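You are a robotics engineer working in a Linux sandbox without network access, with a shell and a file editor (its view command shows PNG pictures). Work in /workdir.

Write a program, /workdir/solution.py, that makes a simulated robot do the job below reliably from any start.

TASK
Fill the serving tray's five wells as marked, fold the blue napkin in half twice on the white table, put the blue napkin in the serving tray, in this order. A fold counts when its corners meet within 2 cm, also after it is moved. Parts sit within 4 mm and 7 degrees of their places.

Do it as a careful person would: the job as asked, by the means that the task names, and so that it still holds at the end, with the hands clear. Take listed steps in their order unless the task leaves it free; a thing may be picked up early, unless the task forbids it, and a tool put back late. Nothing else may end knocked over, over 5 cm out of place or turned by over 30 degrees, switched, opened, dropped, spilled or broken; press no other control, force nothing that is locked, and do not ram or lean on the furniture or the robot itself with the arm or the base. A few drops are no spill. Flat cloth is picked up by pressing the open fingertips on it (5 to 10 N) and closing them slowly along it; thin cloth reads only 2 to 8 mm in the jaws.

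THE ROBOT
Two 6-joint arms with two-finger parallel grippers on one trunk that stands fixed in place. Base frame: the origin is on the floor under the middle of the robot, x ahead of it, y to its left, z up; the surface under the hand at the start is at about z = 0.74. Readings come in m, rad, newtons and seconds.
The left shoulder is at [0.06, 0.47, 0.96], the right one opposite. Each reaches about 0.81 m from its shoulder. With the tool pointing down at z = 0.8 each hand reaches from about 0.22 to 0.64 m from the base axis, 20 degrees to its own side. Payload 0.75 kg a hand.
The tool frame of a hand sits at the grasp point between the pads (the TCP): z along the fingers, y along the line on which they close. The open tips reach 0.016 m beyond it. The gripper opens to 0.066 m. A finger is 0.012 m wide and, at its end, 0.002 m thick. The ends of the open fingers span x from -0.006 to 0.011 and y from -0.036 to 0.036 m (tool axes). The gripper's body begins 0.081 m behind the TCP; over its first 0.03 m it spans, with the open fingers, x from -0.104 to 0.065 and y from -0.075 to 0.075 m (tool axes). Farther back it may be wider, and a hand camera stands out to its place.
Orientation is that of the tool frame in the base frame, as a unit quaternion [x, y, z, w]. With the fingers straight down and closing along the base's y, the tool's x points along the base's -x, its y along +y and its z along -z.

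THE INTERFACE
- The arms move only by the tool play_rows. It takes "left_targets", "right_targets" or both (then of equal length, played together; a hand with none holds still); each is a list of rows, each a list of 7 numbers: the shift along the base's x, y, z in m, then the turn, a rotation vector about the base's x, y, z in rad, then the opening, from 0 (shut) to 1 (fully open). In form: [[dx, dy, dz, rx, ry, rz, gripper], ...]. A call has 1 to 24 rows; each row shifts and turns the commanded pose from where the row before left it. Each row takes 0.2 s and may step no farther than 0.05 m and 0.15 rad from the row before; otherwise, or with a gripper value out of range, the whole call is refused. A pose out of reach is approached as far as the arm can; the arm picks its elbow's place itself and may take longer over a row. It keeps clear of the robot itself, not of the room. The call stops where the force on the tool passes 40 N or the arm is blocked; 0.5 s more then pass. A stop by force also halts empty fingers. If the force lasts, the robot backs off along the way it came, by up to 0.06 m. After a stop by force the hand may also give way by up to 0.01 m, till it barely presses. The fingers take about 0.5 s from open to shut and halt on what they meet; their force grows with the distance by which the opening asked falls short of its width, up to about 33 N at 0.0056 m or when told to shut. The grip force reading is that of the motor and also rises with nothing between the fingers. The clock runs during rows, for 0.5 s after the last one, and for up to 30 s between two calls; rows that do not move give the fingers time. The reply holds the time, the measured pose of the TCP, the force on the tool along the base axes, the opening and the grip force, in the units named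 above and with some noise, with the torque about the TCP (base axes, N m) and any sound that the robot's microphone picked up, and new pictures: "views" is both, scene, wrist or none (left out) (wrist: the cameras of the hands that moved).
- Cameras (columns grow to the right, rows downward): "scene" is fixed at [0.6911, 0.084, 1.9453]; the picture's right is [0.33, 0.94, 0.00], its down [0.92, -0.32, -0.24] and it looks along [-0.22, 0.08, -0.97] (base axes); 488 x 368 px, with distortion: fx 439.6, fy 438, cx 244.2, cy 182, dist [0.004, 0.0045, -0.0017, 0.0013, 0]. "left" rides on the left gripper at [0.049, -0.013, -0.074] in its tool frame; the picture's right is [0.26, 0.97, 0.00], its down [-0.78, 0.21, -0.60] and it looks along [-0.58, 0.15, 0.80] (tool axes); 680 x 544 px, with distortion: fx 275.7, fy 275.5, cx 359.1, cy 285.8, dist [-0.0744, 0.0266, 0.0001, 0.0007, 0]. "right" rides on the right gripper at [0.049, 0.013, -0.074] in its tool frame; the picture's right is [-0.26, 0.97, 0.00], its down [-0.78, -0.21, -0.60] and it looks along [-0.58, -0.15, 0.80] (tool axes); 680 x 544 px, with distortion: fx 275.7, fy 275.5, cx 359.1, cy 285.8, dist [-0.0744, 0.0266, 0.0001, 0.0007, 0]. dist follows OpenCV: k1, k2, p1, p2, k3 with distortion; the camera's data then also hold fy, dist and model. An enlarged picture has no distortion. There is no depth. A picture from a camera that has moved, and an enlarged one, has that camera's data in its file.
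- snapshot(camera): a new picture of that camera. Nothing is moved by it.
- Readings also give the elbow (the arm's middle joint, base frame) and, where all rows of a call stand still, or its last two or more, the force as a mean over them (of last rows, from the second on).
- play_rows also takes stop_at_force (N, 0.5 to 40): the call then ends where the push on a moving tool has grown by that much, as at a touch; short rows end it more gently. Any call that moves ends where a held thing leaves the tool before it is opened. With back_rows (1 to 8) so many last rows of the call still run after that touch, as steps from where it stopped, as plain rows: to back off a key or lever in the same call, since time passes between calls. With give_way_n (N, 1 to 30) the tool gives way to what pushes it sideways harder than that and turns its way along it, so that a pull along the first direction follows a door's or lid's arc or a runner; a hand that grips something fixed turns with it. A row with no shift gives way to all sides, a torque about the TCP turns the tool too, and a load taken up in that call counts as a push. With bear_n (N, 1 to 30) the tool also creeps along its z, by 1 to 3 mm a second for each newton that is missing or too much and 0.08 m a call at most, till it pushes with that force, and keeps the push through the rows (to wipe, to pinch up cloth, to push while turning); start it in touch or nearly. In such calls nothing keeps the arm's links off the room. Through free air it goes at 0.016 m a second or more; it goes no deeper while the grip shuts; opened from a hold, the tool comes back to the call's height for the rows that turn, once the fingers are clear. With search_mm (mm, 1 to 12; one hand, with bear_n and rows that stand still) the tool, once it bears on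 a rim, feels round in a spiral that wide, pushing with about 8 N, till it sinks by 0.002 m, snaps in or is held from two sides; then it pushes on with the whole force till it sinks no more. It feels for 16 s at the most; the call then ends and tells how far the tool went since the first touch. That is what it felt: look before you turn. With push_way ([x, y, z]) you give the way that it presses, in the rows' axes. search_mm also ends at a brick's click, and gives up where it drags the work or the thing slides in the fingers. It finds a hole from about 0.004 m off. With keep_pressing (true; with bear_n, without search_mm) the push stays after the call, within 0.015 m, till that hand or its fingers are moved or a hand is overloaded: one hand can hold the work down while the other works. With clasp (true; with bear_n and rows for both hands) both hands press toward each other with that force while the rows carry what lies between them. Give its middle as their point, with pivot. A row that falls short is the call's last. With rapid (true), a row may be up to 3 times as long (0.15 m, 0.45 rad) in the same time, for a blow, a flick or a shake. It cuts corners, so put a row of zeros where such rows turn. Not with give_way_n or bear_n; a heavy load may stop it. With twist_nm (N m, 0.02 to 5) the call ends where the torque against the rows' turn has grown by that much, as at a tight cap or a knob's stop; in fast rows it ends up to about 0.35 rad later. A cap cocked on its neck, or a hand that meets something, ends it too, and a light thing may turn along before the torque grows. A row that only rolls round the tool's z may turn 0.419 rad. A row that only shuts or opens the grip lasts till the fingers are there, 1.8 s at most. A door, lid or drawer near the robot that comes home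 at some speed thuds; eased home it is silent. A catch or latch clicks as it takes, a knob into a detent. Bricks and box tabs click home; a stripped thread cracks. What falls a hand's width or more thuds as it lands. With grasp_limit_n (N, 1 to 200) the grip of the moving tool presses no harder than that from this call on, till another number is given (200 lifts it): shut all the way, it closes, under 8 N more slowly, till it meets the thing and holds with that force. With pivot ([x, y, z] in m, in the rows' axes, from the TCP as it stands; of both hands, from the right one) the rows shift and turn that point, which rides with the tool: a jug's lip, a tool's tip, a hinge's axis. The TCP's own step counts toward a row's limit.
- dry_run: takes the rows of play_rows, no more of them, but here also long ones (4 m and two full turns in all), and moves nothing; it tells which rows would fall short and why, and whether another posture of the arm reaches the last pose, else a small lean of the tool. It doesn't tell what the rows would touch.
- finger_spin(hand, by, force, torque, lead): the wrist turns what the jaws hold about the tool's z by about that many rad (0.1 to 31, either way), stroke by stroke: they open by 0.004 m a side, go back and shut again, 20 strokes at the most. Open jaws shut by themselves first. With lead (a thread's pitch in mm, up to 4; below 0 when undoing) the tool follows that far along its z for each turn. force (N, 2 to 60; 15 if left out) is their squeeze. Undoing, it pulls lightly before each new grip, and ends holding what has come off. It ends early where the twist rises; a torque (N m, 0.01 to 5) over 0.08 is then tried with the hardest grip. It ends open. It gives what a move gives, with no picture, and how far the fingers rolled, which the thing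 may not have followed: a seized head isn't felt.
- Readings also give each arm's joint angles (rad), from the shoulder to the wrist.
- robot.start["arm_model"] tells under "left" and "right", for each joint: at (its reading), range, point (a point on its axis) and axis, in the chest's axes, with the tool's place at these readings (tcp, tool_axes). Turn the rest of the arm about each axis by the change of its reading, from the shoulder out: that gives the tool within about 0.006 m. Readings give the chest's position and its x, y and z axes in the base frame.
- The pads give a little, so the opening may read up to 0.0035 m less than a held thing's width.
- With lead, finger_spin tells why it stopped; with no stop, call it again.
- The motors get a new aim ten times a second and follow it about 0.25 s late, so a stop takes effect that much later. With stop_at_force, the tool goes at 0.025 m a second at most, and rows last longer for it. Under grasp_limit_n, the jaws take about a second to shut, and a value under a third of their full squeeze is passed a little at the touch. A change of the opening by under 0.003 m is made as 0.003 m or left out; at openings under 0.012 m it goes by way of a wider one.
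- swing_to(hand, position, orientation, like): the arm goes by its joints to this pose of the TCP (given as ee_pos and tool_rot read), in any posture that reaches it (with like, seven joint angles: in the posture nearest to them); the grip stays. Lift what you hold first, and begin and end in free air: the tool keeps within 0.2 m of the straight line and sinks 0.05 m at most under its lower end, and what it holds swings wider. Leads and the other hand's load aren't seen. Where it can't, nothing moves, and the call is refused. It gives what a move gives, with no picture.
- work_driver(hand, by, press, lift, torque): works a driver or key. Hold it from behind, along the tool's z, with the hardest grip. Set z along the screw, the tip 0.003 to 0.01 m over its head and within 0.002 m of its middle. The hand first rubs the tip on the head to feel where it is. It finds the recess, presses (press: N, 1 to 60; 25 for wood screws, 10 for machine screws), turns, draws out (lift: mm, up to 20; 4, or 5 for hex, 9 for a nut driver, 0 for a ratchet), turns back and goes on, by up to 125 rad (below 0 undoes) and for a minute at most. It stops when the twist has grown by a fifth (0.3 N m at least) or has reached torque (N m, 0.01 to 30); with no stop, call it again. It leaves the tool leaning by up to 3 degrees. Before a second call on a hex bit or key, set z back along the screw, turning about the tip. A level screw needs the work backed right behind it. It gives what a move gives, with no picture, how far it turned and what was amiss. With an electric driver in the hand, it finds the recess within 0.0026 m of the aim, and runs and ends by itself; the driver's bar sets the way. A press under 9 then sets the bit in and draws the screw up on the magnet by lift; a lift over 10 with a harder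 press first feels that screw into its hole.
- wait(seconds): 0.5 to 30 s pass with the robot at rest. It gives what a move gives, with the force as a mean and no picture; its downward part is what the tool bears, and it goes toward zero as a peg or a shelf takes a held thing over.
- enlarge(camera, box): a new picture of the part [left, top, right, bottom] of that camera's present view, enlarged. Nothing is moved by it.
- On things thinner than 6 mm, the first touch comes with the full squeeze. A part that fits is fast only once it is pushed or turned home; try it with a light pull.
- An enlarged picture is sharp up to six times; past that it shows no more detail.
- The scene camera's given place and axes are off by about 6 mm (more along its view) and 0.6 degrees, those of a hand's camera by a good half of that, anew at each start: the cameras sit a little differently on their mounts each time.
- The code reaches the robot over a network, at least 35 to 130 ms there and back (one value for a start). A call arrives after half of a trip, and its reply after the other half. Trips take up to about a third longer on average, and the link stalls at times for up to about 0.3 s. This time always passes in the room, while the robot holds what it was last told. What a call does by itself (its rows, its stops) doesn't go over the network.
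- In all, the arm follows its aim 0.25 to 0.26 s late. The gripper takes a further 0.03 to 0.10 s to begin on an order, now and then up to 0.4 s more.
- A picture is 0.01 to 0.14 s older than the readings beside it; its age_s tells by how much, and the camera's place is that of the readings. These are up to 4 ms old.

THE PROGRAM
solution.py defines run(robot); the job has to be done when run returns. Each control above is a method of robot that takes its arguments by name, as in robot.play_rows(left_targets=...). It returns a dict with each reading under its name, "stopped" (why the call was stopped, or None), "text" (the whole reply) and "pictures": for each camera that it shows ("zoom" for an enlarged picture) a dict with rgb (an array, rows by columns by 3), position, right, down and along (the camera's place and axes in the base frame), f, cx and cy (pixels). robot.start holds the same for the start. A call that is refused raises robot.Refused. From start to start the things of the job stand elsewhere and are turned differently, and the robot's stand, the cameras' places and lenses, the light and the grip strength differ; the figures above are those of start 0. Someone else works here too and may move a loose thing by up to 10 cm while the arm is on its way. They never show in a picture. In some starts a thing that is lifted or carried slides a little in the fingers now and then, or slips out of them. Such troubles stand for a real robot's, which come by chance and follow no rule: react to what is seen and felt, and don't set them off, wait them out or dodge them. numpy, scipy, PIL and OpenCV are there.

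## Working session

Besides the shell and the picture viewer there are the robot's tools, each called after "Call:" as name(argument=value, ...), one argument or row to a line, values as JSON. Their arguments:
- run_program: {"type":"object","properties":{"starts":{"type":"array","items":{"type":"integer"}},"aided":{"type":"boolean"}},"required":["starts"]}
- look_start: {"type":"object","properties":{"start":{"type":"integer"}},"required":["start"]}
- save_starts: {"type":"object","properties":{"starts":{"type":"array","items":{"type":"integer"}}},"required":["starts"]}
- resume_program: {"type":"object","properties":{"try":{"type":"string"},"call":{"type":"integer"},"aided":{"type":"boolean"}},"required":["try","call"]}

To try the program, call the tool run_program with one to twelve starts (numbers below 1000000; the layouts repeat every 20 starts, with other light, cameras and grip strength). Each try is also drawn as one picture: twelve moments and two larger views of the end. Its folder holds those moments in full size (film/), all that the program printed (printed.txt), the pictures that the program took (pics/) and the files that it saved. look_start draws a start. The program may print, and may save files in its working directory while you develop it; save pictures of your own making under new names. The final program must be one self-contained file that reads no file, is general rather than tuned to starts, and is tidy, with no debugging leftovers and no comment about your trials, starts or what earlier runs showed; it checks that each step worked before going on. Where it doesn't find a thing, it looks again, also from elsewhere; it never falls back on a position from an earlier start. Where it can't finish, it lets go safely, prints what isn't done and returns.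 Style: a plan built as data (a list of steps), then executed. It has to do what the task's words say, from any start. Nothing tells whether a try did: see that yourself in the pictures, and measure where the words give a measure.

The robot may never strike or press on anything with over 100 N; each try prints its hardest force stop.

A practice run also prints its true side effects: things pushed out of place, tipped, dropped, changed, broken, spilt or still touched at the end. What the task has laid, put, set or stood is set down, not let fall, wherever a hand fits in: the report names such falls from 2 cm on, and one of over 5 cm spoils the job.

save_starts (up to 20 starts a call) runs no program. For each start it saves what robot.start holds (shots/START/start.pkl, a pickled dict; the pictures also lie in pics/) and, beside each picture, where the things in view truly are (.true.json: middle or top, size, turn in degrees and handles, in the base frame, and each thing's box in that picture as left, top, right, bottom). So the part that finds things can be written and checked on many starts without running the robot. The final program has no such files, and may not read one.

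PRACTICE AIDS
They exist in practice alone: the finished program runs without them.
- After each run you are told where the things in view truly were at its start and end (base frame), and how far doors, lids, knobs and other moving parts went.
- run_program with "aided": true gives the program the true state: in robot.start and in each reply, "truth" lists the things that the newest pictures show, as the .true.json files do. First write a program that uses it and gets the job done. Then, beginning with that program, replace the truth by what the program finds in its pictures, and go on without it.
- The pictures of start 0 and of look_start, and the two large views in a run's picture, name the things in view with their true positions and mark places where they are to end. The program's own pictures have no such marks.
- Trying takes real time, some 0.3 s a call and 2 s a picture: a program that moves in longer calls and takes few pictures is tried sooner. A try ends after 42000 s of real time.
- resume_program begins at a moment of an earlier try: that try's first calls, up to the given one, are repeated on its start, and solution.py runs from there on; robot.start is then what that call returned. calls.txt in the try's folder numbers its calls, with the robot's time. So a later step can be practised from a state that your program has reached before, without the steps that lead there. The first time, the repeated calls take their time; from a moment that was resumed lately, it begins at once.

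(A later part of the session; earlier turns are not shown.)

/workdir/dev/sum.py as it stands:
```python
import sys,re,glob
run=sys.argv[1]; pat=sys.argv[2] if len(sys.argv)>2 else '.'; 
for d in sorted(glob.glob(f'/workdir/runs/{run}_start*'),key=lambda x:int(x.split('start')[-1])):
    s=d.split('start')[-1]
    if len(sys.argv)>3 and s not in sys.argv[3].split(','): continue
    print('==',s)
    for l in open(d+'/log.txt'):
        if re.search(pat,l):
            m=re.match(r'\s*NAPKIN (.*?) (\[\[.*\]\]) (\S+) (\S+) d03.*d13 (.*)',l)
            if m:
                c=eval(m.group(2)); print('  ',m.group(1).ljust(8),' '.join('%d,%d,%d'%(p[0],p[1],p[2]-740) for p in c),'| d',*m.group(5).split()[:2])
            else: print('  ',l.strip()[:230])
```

Call:
run_program(
  starts=[0,1,3,4,6,7,9,10,14,17,18,19],
  aided=true,
)

```text
start 0: the program ran to its end; ended at 547 s after 264 calls; force stops 0; side effects: none; picture: runs/033_start0/film.png
truly, at the start (base frame, m): serving tray middle [0.568, 0.34, 0.756], turned 86.0 degrees; juice glass middle [0.585, 0.424, 0.786], turned 86.0 degrees; green dip pot middle [0.676, 0.372, 0.769], turned 86.0 degrees; yellow butter pot middle [0.668, 0.272, 0.767], turned 86.0 degrees; white salt shaker middle [0.571, 0.245, 0.773], turned 86.0 degrees; black pepper shaker middle [0.578, 0.329, 0.773], turned 86.0 degrees; blue napkin middle [0.445, -0.02, 0.74], its own corners [[0.261, 0.169, 0.741], [0.259, -0.194, 0.741], [0.62, -0.203, 0.741], [0.622, 0.161, 0.741]], 100% lying open; white table top [0.52, 0.13, 0.74], turned -90.0 degrees; serving tray top [0.61, 0.337, 0.746], turned 86.0 degrees
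truly, at the end (base frame, m): serving tray middle [0.568, 0.34, 0.756], turned 86.0 degrees; juice glass middle [0.432, 0.238, 0.798], turned 48.0 degrees; green dip pot middle [0.438, 0.308, 0.781], turned 114.0 degrees; yellow butter pot middle [0.443, 0.369, 0.779], turned 102.0 degrees; black pepper shaker middle [0.449, 0.471, 0.785], turned 158.0 degrees; blue napkin middle [0.613, 0.318, 0.756], its own corners [[0.692, 0.225, 0.749], [0.695, 0.228, 0.747], [0.694, 0.228, 0.748], [0.68, 0.225, 0.749]], 25% lying open; white table top [0.52, 0.13, 0.74], turned -90.0 degrees; serving tray top [0.61, 0.337, 0.746], turned 86.0 degrees; yellow screw cap middle [0.28, -0.493, 0.757], turned 0.0 degrees; red screw cap middle [0.28, -0.428, 0.757], turned 0.0 degrees; blue screw cap middle [0.28, -0.558, 0.757], turned 0.0 degrees; white dripper middle [0.355, -0.501, 0.76], turned 0.0 degrees; white dripper middle [0.355, -0.453, 0.76], turned 0.0 degrees; white dripper middle [0.355, -0.549, 0.76], turned 0.0 degrees; dripper stand middle [0.355, -0.525, 0.748], turned -90.0 degrees; green screw cap middle [0.28, -0.623, 0.757], turned 0.0 degrees

start 1: the program ran to its end; ended at 584 s after 293 calls; force stops 0; side effects: none; picture: runs/033_start1/film.png
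truly, at the start (base frame, m): serving tray middle [0.503, 0.396, 0.756], turned -98.0 degrees; juice glass middle [0.481, 0.313, 0.786], turned -98.0 degrees; green dip pot middle [0.393, 0.371, 0.769], turned -98.0 degrees; yellow butter pot middle [0.407, 0.47, 0.767], turned -98.0 degrees; white salt shaker middle [0.506, 0.492, 0.773], turned -98.0 degrees; black pepper shaker middle [0.494, 0.407, 0.773], turned -98.0 degrees; blue napkin middle [0.485, -0.081, 0.74], its own corners [[0.329, 0.131, 0.741], [0.28, -0.227, 0.741], [0.633, -0.286, 0.741], [0.685, 0.074, 0.741]], 100% lying open; white table top [0.52, 0.13, 0.74], turned -90.0 degrees; serving tray top [0.462, 0.402, 0.746], turned -98.0 degrees
truly, at the end (base frame, m): serving tray middle [0.506, 0.394, 0.756], turned -97.0 degrees; juice glass middle [0.646, 0.489, 0.798], turned -74.0 degrees; green dip pot middle [0.637, 0.42, 0.781], turned -123.0 degrees; yellow butter pot middle [0.631, 0.357, 0.779], turned -113.0 degrees; white salt shaker middle [0.624, 0.304, 0.785], turned -108.0 degrees; black pepper shaker middle [0.619, 0.257, 0.785], turned -96.0 degrees; blue napkin middle [0.458, 0.378, 0.75], its own corners [[0.532, 0.28, 0.748], [0.524, 0.279, 0.747], [0.525, 0.277, 0.748], [0.517, 0.277, 0.749]], 26% lying open; white table top [0.52, 0.13, 0.74], turned -90.0 degrees; serving tray top [0.465, 0.399, 0.746], turned -97.0 degrees; yellow screw cap middle [0.28, -0.493, 0.757], turned 0.0 degrees; red screw cap middle [0.28, -0.428, 0.757], turned 0.0 degrees; blue screw cap middle [0.28, -0.558, 0.757], turned 0.0 degrees; white dripper middle [0.355, -0.501, 0.76], turned 0.0 degrees; white dripper middle [0.355, -0.453, 0.76], turned 0.0 degrees; white dripper middle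 [0.355, -0.549, 0.76], turned 0.0 degrees; dripper stand middle [0.355, -0.525, 0.748], turned -90.0 degrees

start 3: the program ran to its end; ended at 456 s after 233 calls; force stops 2, the hardest at 40 N; side effects: none; picture: runs/033_start3/film.png
truly, at the start (base frame, m): serving tray middle [0.558, 0.372, 0.756], turned -77.0 degrees; juice glass middle [0.567, 0.287, 0.786], turned -77.0 degrees; green dip pot middle [0.464, 0.31, 0.769], turned -77.0 degrees; yellow butter pot middle [0.442, 0.408, 0.767], turned -77.0 degrees; white salt shaker middle [0.527, 0.463, 0.773], turned -77.0 degrees; black pepper shaker middle [0.546, 0.38, 0.773], turned -77.0 degrees; blue napkin middle [0.495, -0.02, 0.74], its own corners [[0.311, 0.169, 0.741], [0.309, -0.194, 0.741], [0.67, -0.203, 0.741], [0.672, 0.161, 0.741]], 100% lying open; white table top [0.57, 0.13, 0.74], turned -90.0 degrees; serving tray top [0.517, 0.363, 0.746], turned -77.0 degrees
truly, at the end (base frame, m): serving tray middle [0.558, 0.372, 0.756], turned -77.0 degrees; juice glass middle [0.658, 0.51, 0.798], turned -53.0 degrees; green dip pot middle [0.673, 0.443, 0.781], turned 31.0 degrees; yellow butter pot middle [0.688, 0.381, 0.779], turned -50.0 degrees; white salt shaker middle [0.699, 0.33, 0.785], turned -95.0 degrees; black pepper shaker middle [0.708, 0.283, 0.785], turned -78.0 degrees; blue napkin middle [0.524, 0.344, 0.749], its own corners [[0.63, 0.283, 0.749], [0.625, 0.268, 0.747], [0.622, 0.268, 0.748], [0.622, 0.283, 0.749]], 27% lying open; white table top [0.57, 0.13, 0.74], turned -90.0 degrees; serving tray top [0.517, 0.363, 0.746], turned -77.0 degrees; yellow screw cap middle [0.33, -0.493, 0.757], turned 0.0 degrees; red screw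 cap middle [0.33, -0.428, 0.757], turned 0.0 degrees; blue screw cap middle [0.33, -0.558, 0.757], turned 0.0 degrees; white dripper middle [0.405, -0.501, 0.76], turned 0.0 degrees; white dripper middle [0.405, -0.453, 0.76], turned 0.0 degrees; green screw cap middle [0.33, -0.623, 0.757], turned 0.0 degrees; white dripper middle [0.405, -0.549, 0.76], turned 0.0 degrees

start 4: the program ran to its end; ended at 201 s after 105 calls; force stops 0; side effects: tt napkin is still touched; picture: runs/033_start4/film.png
truly, at the start (base frame, m): serving tray middle [0.465, 0.354, 0.756], turned -94.0 degrees; juice glass middle [0.45, 0.27, 0.786], turned -94.0 degrees; green dip pot middle [0.358, 0.321, 0.769], turned -94.0 degrees; yellow butter pot middle [0.364, 0.421, 0.767], turned -94.0 degrees; white salt shaker middle [0.461, 0.45, 0.773], turned -94.0 degrees; black pepper shaker middle [0.456, 0.365, 0.773], turned -94.0 degrees; blue napkin middle [0.477, -0.009, 0.74], its own corners [[0.269, 0.152, 0.741], [0.318, -0.206, 0.741], [0.675, -0.165, 0.741], [0.626, 0.194, 0.741]], 100% lying open; white table top [0.57, 0.13, 0.74], turned -90.0 degrees; serving tray top [0.424, 0.357, 0.746], turned -94.0 degrees
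truly, at the end (base frame, m): serving tray middle [0.465, 0.354, 0.756], turned -94.0 degrees; juice glass middle [0.601, 0.458, 0.798], turned -70.0 degrees; green dip pot middle [0.597, 0.389, 0.781], turned -94.0 degrees; yellow butter pot middle [0.592, 0.325, 0.779], turned -92.0 degrees; white salt shaker middle [0.589, 0.274, 0.785], turned -106.0 degrees; black pepper shaker middle [0.586, 0.225, 0.785], turned -105.0 degrees; blue napkin middle [0.458, -0.111, 0.745], its own corners [[0.598, 0.014, 0.741], [0.498, -0.279, 0.741], [0.514, -0.286, 0.741], [0.586, 0.013, 0.742]], 44% lying open; white table top [0.57, 0.13, 0.74], turned -90.0 degrees; serving tray top [0.424, 0.357, 0.746], turned -94.0 degrees; red screw cap middle [0.33, -0.428, 0.757], turned 0.0 degrees; white dripper middle [0.405, -0.453, 0.76], turned 0.0 degrees; white dripper middle [0.405, -0.501, 0.76], turned 0.0 degrees; yellow screw cap middle [0.33, -0.493, 0.757], turned 0.0 degrees; dripper stand middle [0.405, -0.525, 0.748], turned -90.0 degrees; sauce caddy middle [0.525, -0.535, 0.758], turned -90.0 degrees; white dripper middle [0.405, -0.549, 0.76], turned 0.0 degrees

start 6: the program ran to its end; ended at 342 s after 181 calls; force stops 0; side effects: none; picture: runs/033_start6/film.png
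truly, at the start (base frame, m): serving tray middle [0.495, 0.377, 0.756], turned -93.0 degrees; juice glass middle [0.481, 0.293, 0.786], turned -93.0 degrees; green dip pot middle [0.388, 0.342, 0.769], turned -93.0 degrees; yellow butter pot middle [0.392, 0.442, 0.767], turned -93.0 degrees; white salt shaker middle [0.489, 0.472, 0.773], turned -93.0 degrees; black pepper shaker middle [0.485, 0.387, 0.773], turned -93.0 degrees; blue napkin middle [0.468, 0.057, 0.741], its own corners [[0.271, 0.231, 0.741], [0.298, -0.131, 0.741], [0.656, -0.11, 0.741], [0.628, 0.22, 0.777]], 100% lying open; white table top [0.52, 0.18, 0.74], turned -90.0 degrees; serving tray top [0.453, 0.379, 0.746], turned -93.0 degrees; red screw cap middle [0.28, -0.378, 0.757], turned 0.0 degrees
truly, at the end (base frame, m): serving tray middle [0.495, 0.377, 0.756], turned -93.0 degrees; juice glass middle [0.629, 0.483, 0.798], turned -69.0 degrees; green dip pot middle [0.624, 0.414, 0.781], turned -97.0 degrees; yellow butter pot middle [0.621, 0.35, 0.779], turned -119.0 degrees; white salt shaker middle [0.618, 0.299, 0.785], turned -105.0 degrees; black pepper shaker middle [0.616, 0.249, 0.785], turned -92.0 degrees; blue napkin middle [0.441, 0.374, 0.751], its own corners [[0.492, 0.269, 0.747], [0.522, 0.291, 0.747], [0.518, 0.275, 0.747], [0.509, 0.275, 0.75]], 26% lying open; white table top [0.52, 0.18, 0.74], turned -90.0 degrees; serving tray top [0.453, 0.379, 0.746], turned -93.0 degrees; blue screw cap middle [0.28, -0.508, 0.757], turned 0.0 degrees; yellow screw cap middle [0.28, -0.443, 0.757], turned 0.0 degrees; green screw cap middle [0.28, -0.573, 0.757], turned 0.0 degrees; white dripper middle [0.355, -0.499, 0.76], turned 0.0 degrees; white dripper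 middle [0.355, -0.547, 0.76], turned 0.0 degrees; white dripper middle [0.355, -0.451, 0.76], turned 0.0 degrees; red screw cap middle [0.28, -0.378, 0.757], turned 0.0 degrees

start 7: the program ran to its end; ended at 317 s after 163 calls; force stops 0; side effects: none; picture: runs/033_start7/film.png
truly, at the start (base frame, m): serving tray middle [0.461, 0.385, 0.756], turned 177.0 degrees; juice glass middle [0.377, 0.399, 0.786], turned 177.0 degrees; green dip pot middle [0.427, 0.492, 0.769], turned 177.0 degrees; yellow butter pot middle [0.526, 0.487, 0.767], turned 177.0 degrees; white salt shaker middle [0.557, 0.39, 0.773], turned 177.0 degrees; black pepper shaker middle [0.472, 0.394, 0.773], turned 177.0 degrees; blue napkin middle [0.481, -0.078, 0.74], its own corners [[0.306, 0.119, 0.741], [0.288, -0.244, 0.741], [0.647, -0.268, 0.741], [0.665, 0.094, 0.741]], 100% lying open; white table top [0.57, 0.13, 0.74], turned -90.0 degrees; serving tray top [0.463, 0.426, 0.746], turned 177.0 degrees
truly, at the end (base frame, m): serving tray middle [0.461, 0.385, 0.756], turned 177.0 degrees; juice glass middle [0.568, 0.251, 0.798], turned 164.0 degrees; green dip pot middle [0.498, 0.254, 0.781], turned 142.0 degrees; yellow butter pot middle [0.435, 0.258, 0.779], turned 153.0 degrees; white salt shaker middle [0.382, 0.261, 0.785], turned 152.0 degrees; black pepper shaker middle [0.336, 0.263, 0.785], turned 154.0 degrees; blue napkin middle [0.453, 0.001, 0.744], its own corners [[0.553, -0.074, 0.742], [0.546, -0.071, 0.741], [0.547, -0.074, 0.742], [0.542, -0.079, 0.743]], 27% lying open; white table top [0.57, 0.13, 0.74], turned -90.0 degrees; serving tray top [0.464, 0.426, 0.746], turned 177.0 degrees; yellow screw cap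 middle [0.33, -0.493, 0.757], turned 0.0 degrees; blue screw cap middle [0.33, -0.558, 0.757], turned 0.0 degrees; red screw cap middle [0.33, -0.428, 0.757], turned 0.0 degrees; green screw cap middle [0.33, -0.623, 0.757], turned 0.0 degrees; white dripper middle [0.405, -0.501, 0.76], turned 0.0 degrees; white dripper middle [0.405, -0.549, 0.76], turned 0.0 degrees; dripper stand middle [0.405, -0.525, 0.748], turned -90.0 degrees

start 9: the program ran to its end; ended at 258 s after 140 calls; force stops 0; side effects: none; picture: runs/033_start9/film.png
truly, at the start (base frame, m): serving tray middle [0.446, 0.347, 0.756], turned -91.0 degrees; juice glass middle [0.434, 0.262, 0.786], turned -91.0 degrees; green dip pot middle [0.34, 0.309, 0.769], turned -91.0 degrees; yellow butter pot middle [0.342, 0.409, 0.767], turned -91.0 degrees; white salt shaker middle [0.438, 0.442, 0.773], turned -91.0 degrees; black pepper shaker middle [0.436, 0.357, 0.773], turned -91.0 degrees; blue napkin middle [0.462, -0.107, 0.74], its own corners [[0.293, 0.095, 0.741], [0.264, -0.267, 0.741], [0.623, -0.302, 0.741], [0.651, 0.06, 0.741]], 100% lying open; white table top [0.52, 0.08, 0.74], turned -90.0 degrees; serving tray top [0.405, 0.348, 0.746], turned -91.0 degrees
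truly, at the end (base frame, m): serving tray middle [0.446, 0.347, 0.756], turned -91.0 degrees; juice glass middle [0.577, 0.455, 0.798], turned -67.0 degrees; green dip pot middle [0.576, 0.387, 0.781], turned -114.0 degrees; yellow butter pot middle [0.575, 0.324, 0.779], turned -90.0 degrees; white salt shaker middle [0.573, 0.271, 0.785], turned -103.0 degrees; black pepper shaker middle [0.571, 0.223, 0.785], turned -90.0 degrees; blue napkin middle [0.402, 0.326, 0.749], its own corners [[0.492, 0.239, 0.747], [0.473, 0.23, 0.747], [0.474, 0.23, 0.747], [0.469, 0.225, 0.749]], 27% lying open; white table top [0.52, 0.08, 0.74], turned -90.0 degrees; serving tray top [0.405, 0.348, 0.746], turned -91.0 degrees; red screw cap middle [0.28, -0.478, 0.757], turned 0.0 degrees; yellow screw cap middle [0.28, -0.543, 0.757], turned 0.0 degrees; white dripper middle [0.355, -0.503, 0.76], turned 0.0 degrees; blue screw cap middle [0.28, -0.608, 0.757], turned 0.0 degrees; white dripper middle [0.355, -0.551, 0.76], turned 0.0 degrees; white dripper middle [0.355, -0.599, 0.76], turned 0.0 degrees; dripper stand middle [0.355, -0.575, 0.748], turned -90.0 degrees

start 10: the program ran to its end; ended at 710 s after 368 calls; force stops 0; side effects: none; picture: runs/033_start10/film.png
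truly, at the start (base frame, m): serving tray middle [0.608, 0.373, 0.756], turned -12.0 degrees; juice glass middle [0.69, 0.347, 0.786], turned -12.0 degrees; green dip pot middle [0.627, 0.263, 0.769], turned -12.0 degrees; yellow butter pot middle [0.529, 0.283, 0.767], turned -12.0 degrees; white salt shaker middle [0.513, 0.383, 0.773], turned -12.0 degrees; black pepper shaker middle [0.597, 0.366, 0.773], turned -12.0 degrees; blue napkin middle [0.506, -0.069, 0.74], its own corners [[0.336, 0.132, 0.741], [0.309, -0.229, 0.741], [0.667, -0.263, 0.741], [0.695, 0.099, 0.741]], 100% lying open; white table top [0.57, 0.13, 0.74], turned -90.0 degrees; serving tray top [0.6, 0.333, 0.746], turned -12.0 degrees
truly, at the end (base frame, m): serving tray middle [0.609, 0.374, 0.756], turned -12.0 degrees; juice glass middle [0.525, 0.521, 0.798], turned 14.0 degrees; green dip pot middle [0.592, 0.509, 0.781], turned 14.0 degrees; yellow butter pot middle [0.654, 0.494, 0.779], turned 1.0 degrees; white salt shaker middle [0.707, 0.485, 0.785], turned -22.0 degrees; black pepper shaker middle [0.585, 0.435, 0.759], turned 64.0 degrees; blue napkin middle [0.6, 0.319, 0.749], its own corners [[0.671, 0.218, 0.747], [0.665, 0.215, 0.747], [0.663, 0.215, 0.748], [0.655, 0.215, 0.749]], 26% lying open; white table top [0.57, 0.13, 0.74], turned -90.0 degrees; serving tray top [0.6, 0.333, 0.746], turned -12.0 degrees; yellow screw cap middle [0.33, -0.493, 0.757], turned 0.0 degrees; red screw cap middle [0.33, -0.428, 0.757], turned 0.0 degrees; blue screw cap middle [0.33, -0.558, 0.757], turned 0.0 degrees; white dripper middle [0.405, -0.501, 0.76], turned 0.0 degrees; green screw cap middle [0.33, -0.623, 0.757], turned 0.0 degrees; white dripper middle [0.405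, -0.549, 0.76], turned 0.0 degrees; dripper stand middle [0.405, -0.525, 0.748], turned -90.0 degrees

start 14: the program ran to its end; ended at 367 s after 190 calls; force stops 0; side effects: none; picture: runs/033_start14/film.png
truly, at the start (base frame, m): serving tray middle [0.528, 0.38, 0.756], turned -174.0 degrees; juice glass middle [0.442, 0.38, 0.786], turned -174.0 degrees; green dip pot middle [0.476, 0.48, 0.769], turned -174.0 degrees; yellow butter pot middle [0.576, 0.491, 0.767], turned -174.0 degrees; white salt shaker middle [0.621, 0.4, 0.773], turned -174.0 degrees; black pepper shaker middle [0.537, 0.391, 0.773], turned -174.0 degrees; blue napkin middle [0.434, -0.046, 0.74], its own corners [[0.232, 0.123, 0.741], [0.268, -0.239, 0.741], [0.627, -0.209, 0.741], [0.59, 0.152, 0.741]], 100% lying open; white table top [0.52, 0.13, 0.74], turned -90.0 degrees; serving tray top [0.523, 0.421, 0.746], turned -174.0 degrees
truly, at the end (base frame, m): serving tray middle [0.53, 0.378, 0.756], turned -173.0 degrees; juice glass middle [0.657, 0.265, 0.798], turned 174.0 degrees; green dip pot middle [0.588, 0.256, 0.781], turned 150.0 degrees; yellow butter pot middle [0.525, 0.248, 0.779], turned 163.0 degrees; white salt shaker middle [0.471, 0.244, 0.785], turned 161.0 degrees; black pepper shaker middle [0.424, 0.236, 0.785], turned -140.0 degrees; blue napkin middle [0.458, -0.001, 0.746], its own corners [[0.554, -0.077, 0.743], [0.552, -0.071, 0.741], [0.552, -0.076, 0.741], [0.548, -0.078, 0.742]], 26% lying open; white table top [0.52, 0.13, 0.74], turned -90.0 degrees; serving tray top [0.525, 0.42, 0.746], turned -173.0 degrees; yellow screw cap middle [0.28, -0.493, 0.757], turned 0.0 degrees; red screw cap middle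 [0.28, -0.428, 0.757], turned 0.0 degrees; blue screw cap middle [0.28, -0.558, 0.757], turned 0.0 degrees; white dripper middle [0.355, -0.501, 0.76], turned 0.0 degrees; white dripper middle [0.355, -0.453, 0.76], turned 0.0 degrees; white dripper middle [0.355, -0.549, 0.76], turned 0.0 degrees; dripper stand middle [0.355, -0.525, 0.748], turned -90.0 degrees

start 17: the program ran to its end; ended at 308 s after 162 calls; force stops 0; side effects: none; picture: runs/033_start17/film.png
truly, at the start (base frame, m): serving tray middle [0.561, 0.351, 0.756], turned 78.0 degrees; juice glass middle [0.588, 0.432, 0.786], turned 78.0 degrees; green dip pot middle [0.672, 0.369, 0.769], turned 78.0 degrees; yellow butter pot middle [0.652, 0.271, 0.767], turned 78.0 degrees; white salt shaker middle [0.552, 0.256, 0.773], turned 78.0 degrees; black pepper shaker middle [0.569, 0.339, 0.773], turned 78.0 degrees; blue napkin middle [0.495, -0.02, 0.74], its own corners [[0.311, 0.169, 0.741], [0.309, -0.194, 0.741], [0.67, -0.203, 0.741], [0.672, 0.161, 0.741]], 100% lying open; white table top [0.57, 0.13, 0.74], turned -90.0 degrees; serving tray top [0.602, 0.343, 0.746], turned 78.0 degrees
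truly, at the end (base frame, m): serving tray middle [0.561, 0.351, 0.756], turned 78.0 degrees; juice glass middle [0.414, 0.266, 0.798], turned 54.0 degrees; green dip pot middle [0.428, 0.335, 0.781], turned 44.0 degrees; yellow butter pot middle [0.44, 0.396, 0.779], turned 107.0 degrees; white salt shaker middle [0.452, 0.448, 0.785], turned 103.0 degrees; black pepper shaker middle [0.462, 0.496, 0.785], turned 116.0 degrees; blue napkin middle [0.593, 0.322, 0.75], its own corners [[0.645, 0.214, 0.748], [0.647, 0.215, 0.747], [0.644, 0.215, 0.747], [0.624, 0.204, 0.748]], 27% lying open; white table top [0.57, 0.13, 0.74], turned -90.0 degrees; serving tray top [0.602, 0.343, 0.746], turned 78.0 degrees; yellow screw cap middle [0.33, -0.493, 0.757], turned 0.0 degrees; blue screw cap middle [0.33, -0.558, 0.757], turned 0.0 degrees; red screw cap middle [0.33, -0.428, 0.757], turned 0.0 degrees; green screw cap middle [0.33, -0.623, 0.757], turned 0.0 degrees; white dripper middle [0.405, -0.501, 0.76], turned 0.0 degrees; white dripper middle [0.405, -0.549, 0.76], turned 0.0 degrees; dripper stand middle [0.405, -0.525, 0.748], turned -90.0 degrees

start 18: the program ran to its end; ended at 268 s after 143 calls; force stops 0; side effects: none; picture: runs/033_start18/film.png
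truly, at the start (base frame, m): serving tray middle [0.462, 0.382, 0.756], turned -13.0 degrees; juice glass middle [0.543, 0.354, 0.786], turned -13.0 degrees; green dip pot middle [0.478, 0.271, 0.769], turned -13.0 degrees; yellow butter pot middle [0.381, 0.293, 0.767], turned -13.0 degrees; white salt shaker middle [0.367, 0.393, 0.773], turned -13.0 degrees; black pepper shaker middle [0.45, 0.374, 0.773], turned -13.0 degrees; blue napkin middle [0.491, -0.081, 0.74], its own corners [[0.293, 0.093, 0.741], [0.32, -0.269, 0.741], [0.679, -0.249, 0.741], [0.652, 0.113, 0.741]], 100% lying open; white table top [0.57, 0.13, 0.74], turned -90.0 degrees; serving tray top [0.453, 0.342, 0.746], turned -13.0 degrees
truly, at the end (base frame, m): serving tray middle [0.462, 0.382, 0.756], turned -13.0 degrees; juice glass middle [0.38, 0.532, 0.798], turned 12.0 degrees; green dip pot middle [0.447, 0.516, 0.781], turned 48.0 degrees; yellow butter pot middle [0.509, 0.503, 0.779], turned 25.0 degrees; white salt shaker middle [0.562, 0.49, 0.785], turned 1.0 degrees; black pepper shaker middle [0.606, 0.48, 0.785], turned 1.0 degrees; blue napkin middle [0.442, 0.326, 0.749], its own corners [[0.505, 0.219, 0.747], [0.497, 0.216, 0.747], [0.494, 0.216, 0.748], [0.489, 0.217, 0.748]], 27% lying open; white table top [0.57, 0.13, 0.74], turned -90.0 degrees; serving tray top [0.453, 0.342, 0.746], turned -13.0 degrees; yellow screw cap middle [0.33, -0.493, 0.757], turned 0.0 degrees; blue screw cap middle [0.33, -0.558, 0.757], turned 0.0 degrees; red screw cap middle [0.33, -0.428, 0.757], turned 0.0 degrees; green screw cap middle [0.33, -0.623, 0.757], turned 0.0 degrees; white dripper middle [0.405, -0.501, 0.76], turned 0.0 degrees; white dripper middle [0.405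, -0.549, 0.76], turned 0.0 degrees; dripper stand middle [0.405, -0.525, 0.748], turned -90.0 degrees

start 19: the program ran to its end; ended at 275 s after 144 calls; force stops 0; side effects: none; picture: runs/033_start19/film.png
truly, at the start (base frame, m): serving tray middle [0.567, 0.369, 0.756], turned 71.0 degrees; juice glass middle [0.604, 0.446, 0.786], turned 71.0 degrees; green dip pot middle [0.679, 0.372, 0.769], turned 71.0 degrees; yellow butter pot middle [0.646, 0.278, 0.767], turned 71.0 degrees; white salt shaker middle [0.545, 0.276, 0.773], turned 71.0 degrees; black pepper shaker middle [0.573, 0.356, 0.773], turned 71.0 degrees; blue napkin middle [0.527, -0.059, 0.74], its own corners [[0.355, 0.141, 0.741], [0.331, -0.221, 0.741], [0.69, -0.252, 0.741], [0.714, 0.11, 0.741]], 100% lying open; white table top [0.57, 0.13, 0.74], turned -90.0 degrees; serving tray top [0.606, 0.356, 0.746], turned 71.0 degrees
truly, at the end (base frame, m): serving tray middle [0.567, 0.369, 0.756], turned 71.0 degrees; juice glass middle [0.408, 0.307, 0.798], turned 47.0 degrees; green dip pot middle [0.432, 0.37, 0.781], turned 25.0 degrees; yellow butter pot middle [0.453, 0.43, 0.779], turned 98.0 degrees; white salt shaker middle [0.471, 0.48, 0.785], turned 95.0 degrees; black pepper shaker middle [0.485, 0.524, 0.785], turned 97.0 degrees; blue napkin middle [0.596, 0.332, 0.749], its own corners [[0.651, 0.223, 0.749], [0.647, 0.222, 0.747], [0.645, 0.222, 0.747], [0.636, 0.219, 0.749]], 27% lying open; white table top [0.57, 0.13, 0.74], turned -90.0 degrees; serving tray top [0.606, 0.356, 0.746], turned 71.0 degrees; yellow screw cap middle [0.33, -0.493, 0.757], turned 0.0 degrees; blue screw cap middle [0.33, -0.558, 0.757],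 turned 0.0 degrees; red screw cap middle [0.33, -0.428, 0.757], turned 0.0 degrees; green screw cap middle [0.33, -0.623, 0.757], turned 0.0 degrees; white dripper middle [0.405, -0.501, 0.76], turned 0.0 degrees; white dripper middle [0.405, -0.549, 0.76], turned 0.0 degrees; dripper stand middle [0.405, -0.525, 0.748], turned -90.0 degrees
```

```bash
cd /workdir && python3 dev/sum.py 033 'VARIANT|TROUBLE|CRASH|SPREAD (fold1|left off|before|END)|FOLD2|FINAL|held|left_y|draw clear|see_square|closed (left|right)' | cut -c1-170
```

```text
== 0
   VARIANT {'shift': 0.0, 'pin': 3, 'low': 0.005, 'from': 0.042, 'depth': 0.023, 'deep': 0.026, 'across': 0.016, 'tail': 0.034, 'open_r': 0.044, 'more': 0.005}
   [58] t=123.0 (157) | l [503.5 327.2 862.9] e[ 64.7 -87.7  30.4] F[-3.  1. -0.] w0.0 stopped in row 8 (left hand): the held thing left the tool; the commanded pose is n
   NOT SEATED an arm was stopped on its way (stopped in row 8 (left hand): the held thing left the tool; the commanded pose is now the measured one)
   TROUBLE the salt shaker is not in its well
   draw clear 0.02
   draw clear 0.0
   closed left [-0.7  2.6  2.1] WIDTH 1.9
   closed right [-1.6 -1.   2.9] WIDTH 1.9
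   left_y -0.014999999999999972
   SPREAD fold1 370 [[4, 368, 1], [1, 2, 1], [-1, -2, 1], [-13, 364, 2]] at [522, -353] top 0.757 0.51
   closed right [-1.9 12.8  3.4] WIDTH 0.0
   closed right [-0.3 11.9  3.5] WIDTH 2.3
   held [46, 36, 0]
   SPREAD left off 19 [[1, -14, 3], [1, 1, 1], [-1, -1, 1], [-10, -16, 1]] at [530, -81] top 0.766 0.27
   FOLD2 misses closed, open [[9, -7], [10, -4]]
   SPREAD before carry 19 [[1, 14, 3], [-1, -1, 1], [1, 1, 1], [11, 15, 1]] at [530, -81] top 0.766 0.27
   closed left [4.9 9.9 4.4] WIDTH 8.7
   SPREAD END 16 [[2, 3, 9], [-1, 0, 7], [1, 0, 8], [14, 5, 9]] at [689, 219] top 0.781 0.25
   FINAL seated 4 margins [35, 21] [66, 26] sides [181, 179]
   TROUBLE a part has left its well
== 1
   VARIANT {'shift': -0.003, 'pin': 3, 'low': 0.007, 'from': 0.042, 'depth': 0.023, 'deep': 0.026, 'across': 0.016, 'tail': 0.034, 'open_r': 0.044, 'more': 0.005}
   draw clear 0.0
   closed left [ 2.3 -3.3  4.1] WIDTH 1.6
   closed right [0.6 1.2 2.8] WIDTH 2.2
   left_y 0.045
   SPREAD fold1 370 [[2, 368, 1], [-1, 3, 1], [1, -3, 2], [-9, 365, 2]] at [527, -289] top 0.762 0.52
   closed right [-1.2 12.5  4.3] WIDTH 2.0
   held [44, 26, 0]
   SPREAD left off 19 [[6, -15, 1], [-1, 2, 1], [1, -2, 2], [-3, -17, 1]] at [549, -67] top 0.77 0.26
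   FOLD2 misses closed, open [[10, -11], [12, -1]]
   SPREAD before carry 19 [[-4, 16, 1], [1, -2, 1], [-1, 2, 2], [5, 17, 1]] at [549, -67] top 0.77 0.26
   closed left [ 2.8 11.3  4.3] WIDTH 4.0
   SPREAD END 16 [[-7, -3, 8], [1, -1, 7], [-1, 1, 8], [7, 2, 9]] at [528, 270] top 0.777 0.26
   FINAL seated 5 margins [69, 14] [25, 25] sides [184, 186]
== 3
   VARIANT {'shift': 0.0, 'pin': 5, 'low': 0.005, 'from': 0.042, 'depth': 0.023, 'deep': 0.031, 'across': 0.016, 'tail': 0.034, 'open_r': 0.044, 'more': 0.005}
   draw clear 0.0
   closed left [-1.2  1.7  2.6] WIDTH 1.8
   closed right [1.5 0.6 2.6] WIDTH 1.8
   left_y 0.015000000000000013
   SPREAD fold1 371 [[1, 369, 1], [0, 2, 1], [0, -2, 1], [-12, 363, 2]] at [522, -317] top 0.759 0.51
   closed right [-1.6 13.2  5. ] WIDTH 0.0
   closed right [-1.7 11.8  4.6] WIDTH 1.8
   held [46, 42, 0]
   SPREAD left off 12 [[8, -9, 1], [0, 1, 1], [0, -1, 1], [-1, -10, 1]] at [521, -96] top 0.76 0.27
   FOLD2 misses closed, open [[13, -3], [15, -6]]
   SPREAD before carry 12 [[-8, 10, 1], [-1, -1, 1], [1, 1, 1], [2, 10, 1]] at [521, -96] top 0.76 0.27
   closed left [1.8 8.9 3.5] WIDTH 4.1
   SPREAD END 17 [[-9, -14, 9], [-1, 0, 7], [1, 0, 8], [-2, -15, 9]] at [619, 258] top 0.766 0.27
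   FINAL seated 5 margins [74, 20] [24, 20] sides [189, 184]
== 4
   VARIANT {'shift': -0.003, 'pin': 3, 'low': 0.007, 'from': 0.042, 'depth': 0.023, 'deep': 0.031, 'across': 0.016, 'tail': 0.034, 'open_r': 0.044, 'more': 0.005}
   draw clear 0.04
   draw clear 0.0
   closed left [-1.   1.5  1.5] WIDTH 2.0
   closed right [-1.1 -2.7  1.6] WIDTH 8.4
   left_y 0.035
   SPREAD fold1 372 [[11, 369, 1], [-11, 3, 1], [11, -3, 1], [-1, 363, 2]] at [520, -276] top 0.759 0.51
   TROUBLE the napkin has slipped out of the fingers
== 6
   VARIANT {'shift': 0.0, 'pin': 3, 'low': 0.005, 'from': 0.042, 'depth': 0.023, 'deep': 0.026, 'across': 0.02, 'tail': 0.034, 'open_r': 0.044, 'more': 0.005}
   draw clear 0.04
   draw clear 0.03
   draw clear 0.0
   closed left [-0.4  4.2  1.8] WIDTH 0.0
   closed right [-3.4 -1.7  2.4] WIDTH 2.4
   closed left [-3.3 -0.5  2.1] WIDTH 1.9
   closed right [-3.6 -1.9  2.8] WIDTH 2.4
   left_y 0.045
   SPREAD fold1 387 [[-26, 376, 1], [0, 11, 1], [0, -11, 1], [-10, 356, 1]] at [526, -286] top 0.756 0.55
   closed right [-0.5 12.5  1.9] WIDTH 2.4
   held [55, 27, 0]
   SPREAD left off 57 [[-30, -38, 1], [-1, 11, 1], [1, -11, 1], [-8, -24, 5]] at [548, -72] top 0.765 0.28
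   FOLD2 misses closed, open [[-26, -3], [-21, -22]]
   SPREAD before carry 57 [[27, 40, 1], [1, -11, 1], [-1, 11, 1], [7, 24, 5]] at [548, -72] top 0.765 0.28
   closed left [5.3 9.2 4.8] WIDTH 3.1
   SPREAD END 38 [[24, 20, 7], [0, -8, 7], [0, 8, 7], [9, 10, 10]] at [519, 288] top 0.781 0.26
   FINAL seated 5 margins [50, 5] [38, 29] sides [189, 185]
== 7
   VARIANT {'shift': -0.003, 'pin': 0, 'low': 0.004, 'from': 0.042, 'depth': 0.023, 'deep': 0.026, 'across': 0.02, 'tail': 0.034, 'open_r': 0.044, 'more': 0.005}
   draw clear 0.0
   closed left [ 0.1 -0.3  3.6] WIDTH 3.2
   closed right [3.  1.7 3.9] WIDTH 1.6
   left_y 0.04
   SPREAD fold1 370 [[8, 368, 1], [-1, 2, 1], [1, -2, 2], [-6, 365, 2]] at [521, -285] top 0.759 0.52
   closed right [-1.5 13.9  4.6] WIDTH 1.6
   held [45, 27, 0]
   SPREAD left off 12 [[6, -2, 2], [0, 2, 1], [0, -2, 2], [-5, -6, 3]] at [542, -76] top 0.763 0.27
   FOLD2 misses closed, open [[11, 2], [14, 0]]
   SPREAD before carry 12 [[-6, 2, 2], [0, -2, 1], [0, 2, 2], [5, 6, 3]] at [542, -76] top 0.763 0.27
   SPREAD before carry 12 [[-6, 2, 2], [0, -2, 1], [0, 2, 2], [5, 6, 3]] at [542, -76] top 0.763 0.27
   SPREAD before carry 12 [[-6, 2, 2], [0, -2, 1], [0, 2, 2], [5, 6, 3]] at [542, -76] top 0.763 0.27
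   TROUBLE the folded napkin is not caught
== 9
   VARIANT {'shift': 0.0, 'pin': 3, 'low': 0.005, 'from': 0.042, 'depth': 0.023, 'deep': 0.031, 'across': 0.02, 'tail': 0.034, 'open_r': 0.044, 'more': 0.005}
   draw clear 0.0
   closed left [ 0.4 -2.8  3.3] WIDTH 1.9
   closed right [ 0.9 -1.8  2.2] WIDTH 3.4
   left_y 0.015000000000000013
   SPREAD fold1 366 [[6, 366, 1], [0, 1, 1], [0, -1, 2], [-11, 365, 2]] at [526, -313] top 0.761 0.5
   closed right [-1.2 13.4  3.2] WIDTH 2.8
   held [44, 27, 0]
   SPREAD left off 19 [[10, -16, 3], [-1, 0, 1], [1, 0, 2], [-1, -19, 1]] at [542, -74] top 0.773 0.27
   FOLD2 misses closed, open [[11, -10], [14, -14]]
   SPREAD before carry 19 [[-10, 16, 3], [1, 0, 1], [-1, 0, 2], [2, 19, 1]] at [542, -74] top 0.773 0.27
   closed left [3.4 9.9 4.6] WIDTH 3.4
   SPREAD END 27 [[-18, -10, 7], [1, 0, 7], [-1, 0, 7], [4, 5, 9]] at [475, 231] top 0.768 0.27
   FINAL seated 5 margins [68, 12] [27, 21] sides [192, 180]
== 10
   VARIANT {'shift': -0.003, 'pin': 3, 'low': 0.007, 'from': 0.042, 'depth': 0.023, 'deep': 0.031, 'across': 0.02, 'tail': 0.034, 'open_r': 0.044, 'more': 0.005}
   TROUBLE the pepper shaker is not in its well
   draw clear 0.0
   closed left [-2.1  0.7  4.8] WIDTH 2.0
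   closed right [2.7 1.8 3.8] WIDTH 2.0
   left_y 0.030000000000000006
   SPREAD fold1 370 [[5, 368, 1], [1, 2, 1], [-1, -2, 1], [-10, 364, 2]] at [508, -323] top 0.758 0.52
   closed right [-1.8 13.6  4.1] WIDTH 3.4
   held [44, 29, 0]
   SPREAD left off 16 [[7, -10, 1], [1, 2, 1], [-1, -2, 1], [-5, -13, 2]] at [532, -80] top 0.76 0.27
   FOLD2 misses closed, open [[17, -9], [17, 3]]
   SPREAD before carry 16 [[-6, 11, 1], [-1, -2, 1], [1, 2, 1], [7, 12, 2]] at [532, -80] top 0.76 0.27
   closed left [2.2 8.7 6.6] WIDTH 5.4
   SPREAD END 17 [[-6, -5, 7], [-1, 0, 7], [1, 0, 8], [9, 2, 9]] at [656, 199] top 0.771 0.26
   FINAL seated 4 margins [51, 8] [47, 39] sides [184, 183]
   TROUBLE a part has left its well
== 14
   VARIANT {'shift': 0.0, 'pin': 5, 'low': 0.005, 'from': 0.042, 'depth': 0.023, 'deep': 0.026, 'across': 0.016, 'tail': 0.034, 'open_r': 0.044, 'more': 0.005}
   draw clear 0.0
   closed left [-0.6  1.8  3. ] WIDTH 2.3
   closed right [-1.9  0.6  3.2] WIDTH 1.9
   left_y 0.02500000000000001
   SPREAD fold1 373 [[0, 370, 1], [1, 3, 1], [-1, -3, 1], [-11, 363, 2]] at [519, -314] top 0.757 0.52
   closed right [-2.3 13.6  4.4] WIDTH 1.7
   held [45, 29, 0]
   SPREAD left off 8 [[2, -4, 3], [0, 3, 1], [0, -3, 1], [-4, -4, 2]] at [549, -83] top 0.769 0.26
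   FOLD2 misses closed, open [[4, 4], [6, 0]]
   SPREAD before carry 8 [[-2, 4, 3], [0, -3, 1], [0, 3, 1], [4, 4, 2]] at [549, -83] top 0.769 0.26
   SPREAD before carry 8 [[-2, 4, 3], [0, -3, 1], [0, 3, 1], [4, 4, 2]] at [549, -83] top 0.769 0.26
   SPREAD before carry 8 [[-2, 4, 3], [0, -3, 1], [0, 3, 1], [4, 4, 2]] at [549, -83] top 0.769 0.26
   TROUBLE the folded napkin is not caught
== 17
   VARIANT {'shift': -0.003, 'pin': 3, 'low': 0.007, 'from': 0.042, 'depth': 0.023, 'deep': 0.026, 'across': 0.016, 'tail': 0.034, 'open_r': 0.044, 'more': 0.005}
   draw clear 0.02
   draw clear 0.0
   closed left [0.4 1.8 2. ] WIDTH 2.8
   closed right [-2.4 -0.5  2. ] WIDTH 2.4
   left_y 0.02500000000000001
   SPREAD fold1 369 [[-1, 367, 1], [1, 2, 1], [-1, -2, 1], [-21, 362, 2]] at [541, -295] top 0.759 0.51
   closed right [-3.  13.1  4.4] WIDTH 0.0
   closed right [-0.9 12.1  4.3] WIDTH 2.0
   held [53, 36, 0]
   SPREAD left off 30 [[0, -21, 1], [1, 1, 1], [-1, -1, 1], [-13, -25, 1]] at [552, -60] top 0.761 0.27
   FOLD2 misses closed, open [[13, -20], [14, -12]]
   SPREAD before carry 30 [[2, 21, 1], [-1, -1, 1], [1, 1, 1], [16, 23, 1]] at [552, -60] top 0.761 0.27
   closed left [1.3 4.6 3.5] WIDTH 8.8
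   SPREAD END 26 [[0, 1, 8], [-1, -1, 7], [1, 1, 7], [16, 18, 8]] at [669, 221] top 0.768 0.27
   FINAL seated 5 margins [14, 18] [63, 8] sides [183, 193]
== 18
   VARIANT {'shift': 0.0, 'pin': 3, 'low': 0.005, 'from': 0.042, 'depth': 0.023, 'deep': 0.031, 'across': 0.016, 'tail': 0.034, 'open_r': 0.044, 'more': 0.005}
   draw clear 0.0
   closed left [0.9 2.3 2.3] WIDTH 1.8
   closed right [-1.2 -2.5  3.1] WIDTH 1.8
   left_y 0.02500000000000001
   SPREAD fold1 368 [[4, 366, 1], [1, 2, 1], [-1, -2, 1], [-10, 361, 2]] at [537, -301] top 0.758 0.51
   closed right [-1.  13.9  4.4] WIDTH 1.8
   held [44, 29, 0]
   SPREAD left off 14 [[11, -9, 1], [1, 1, 1], [-1, -1, 1], [-2, -9, 1]] at [557, -61] top 0.76 0.27
   FOLD2 misses closed, open [[12, 0], [15, -3]]
   SPREAD before carry 14 [[-10, 9, 1], [-1, -1, 1], [1, 1, 1], [2, 9, 1]] at [557, -61] top 0.76 0.27
   closed left [3.5 9.4 4.2] WIDTH 5.0
   SPREAD END 16 [[-8, -6, 7], [-1, 0, 7], [1, 0, 8], [7, 1, 8]] at [507, 214] top 0.77 0.27
   FINAL seated 5 margins [34, 1] [54, 38] sides [186, 183]
== 19
   VARIANT {'shift': -0.003, 'pin': 0, 'low': 0.004, 'from': 0.042, 'depth': 0.023, 'deep': 0.031, 'across': 0.016, 'tail': 0.034, 'open_r': 0.044, 'more': 0.005}
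   draw clear 0.0
   closed left [ 1.  -3.5  3.6] WIDTH 2.0
   closed right [ 1.3 -0.   2.5] WIDTH 2.0
   left_y 0.045
   SPREAD fold1 371 [[1, 368, 1], [0, 3, 1], [0, -3, 1], [-8, 361, 2]] at [528, -288] top 0.763 0.53
   closed right [ 0.4 14.4  5. ] WIDTH 0.0
   closed right [ 0.2 11.8  4.4] WIDTH 2.0
   held [49, 39, 0]
   SPREAD left off 15 [[-3, -9, 3], [0, 2, 1], [0, -2, 1], [-9, -9, 2]] at [547, -78] top 0.768 0.26
   FOLD2 misses closed, open [[1, 3], [7, -8]]
   SPREAD before carry 15 [[3, 9, 3], [0, -2, 1], [0, 2, 1], [9, 9, 2]] at [547, -78] top 0.768 0.26
   closed left [2.7 9.3 4.9] WIDTH 10.5
   SPREAD END 16 [[-4, -3, 9], [-1, 0, 7], [1, 0, 7], [8, 6, 9]] at [646, 215] top 0.769 0.27
   FINAL seated 5 margins [23, 25] [75, 20] sides [182, 186]
```

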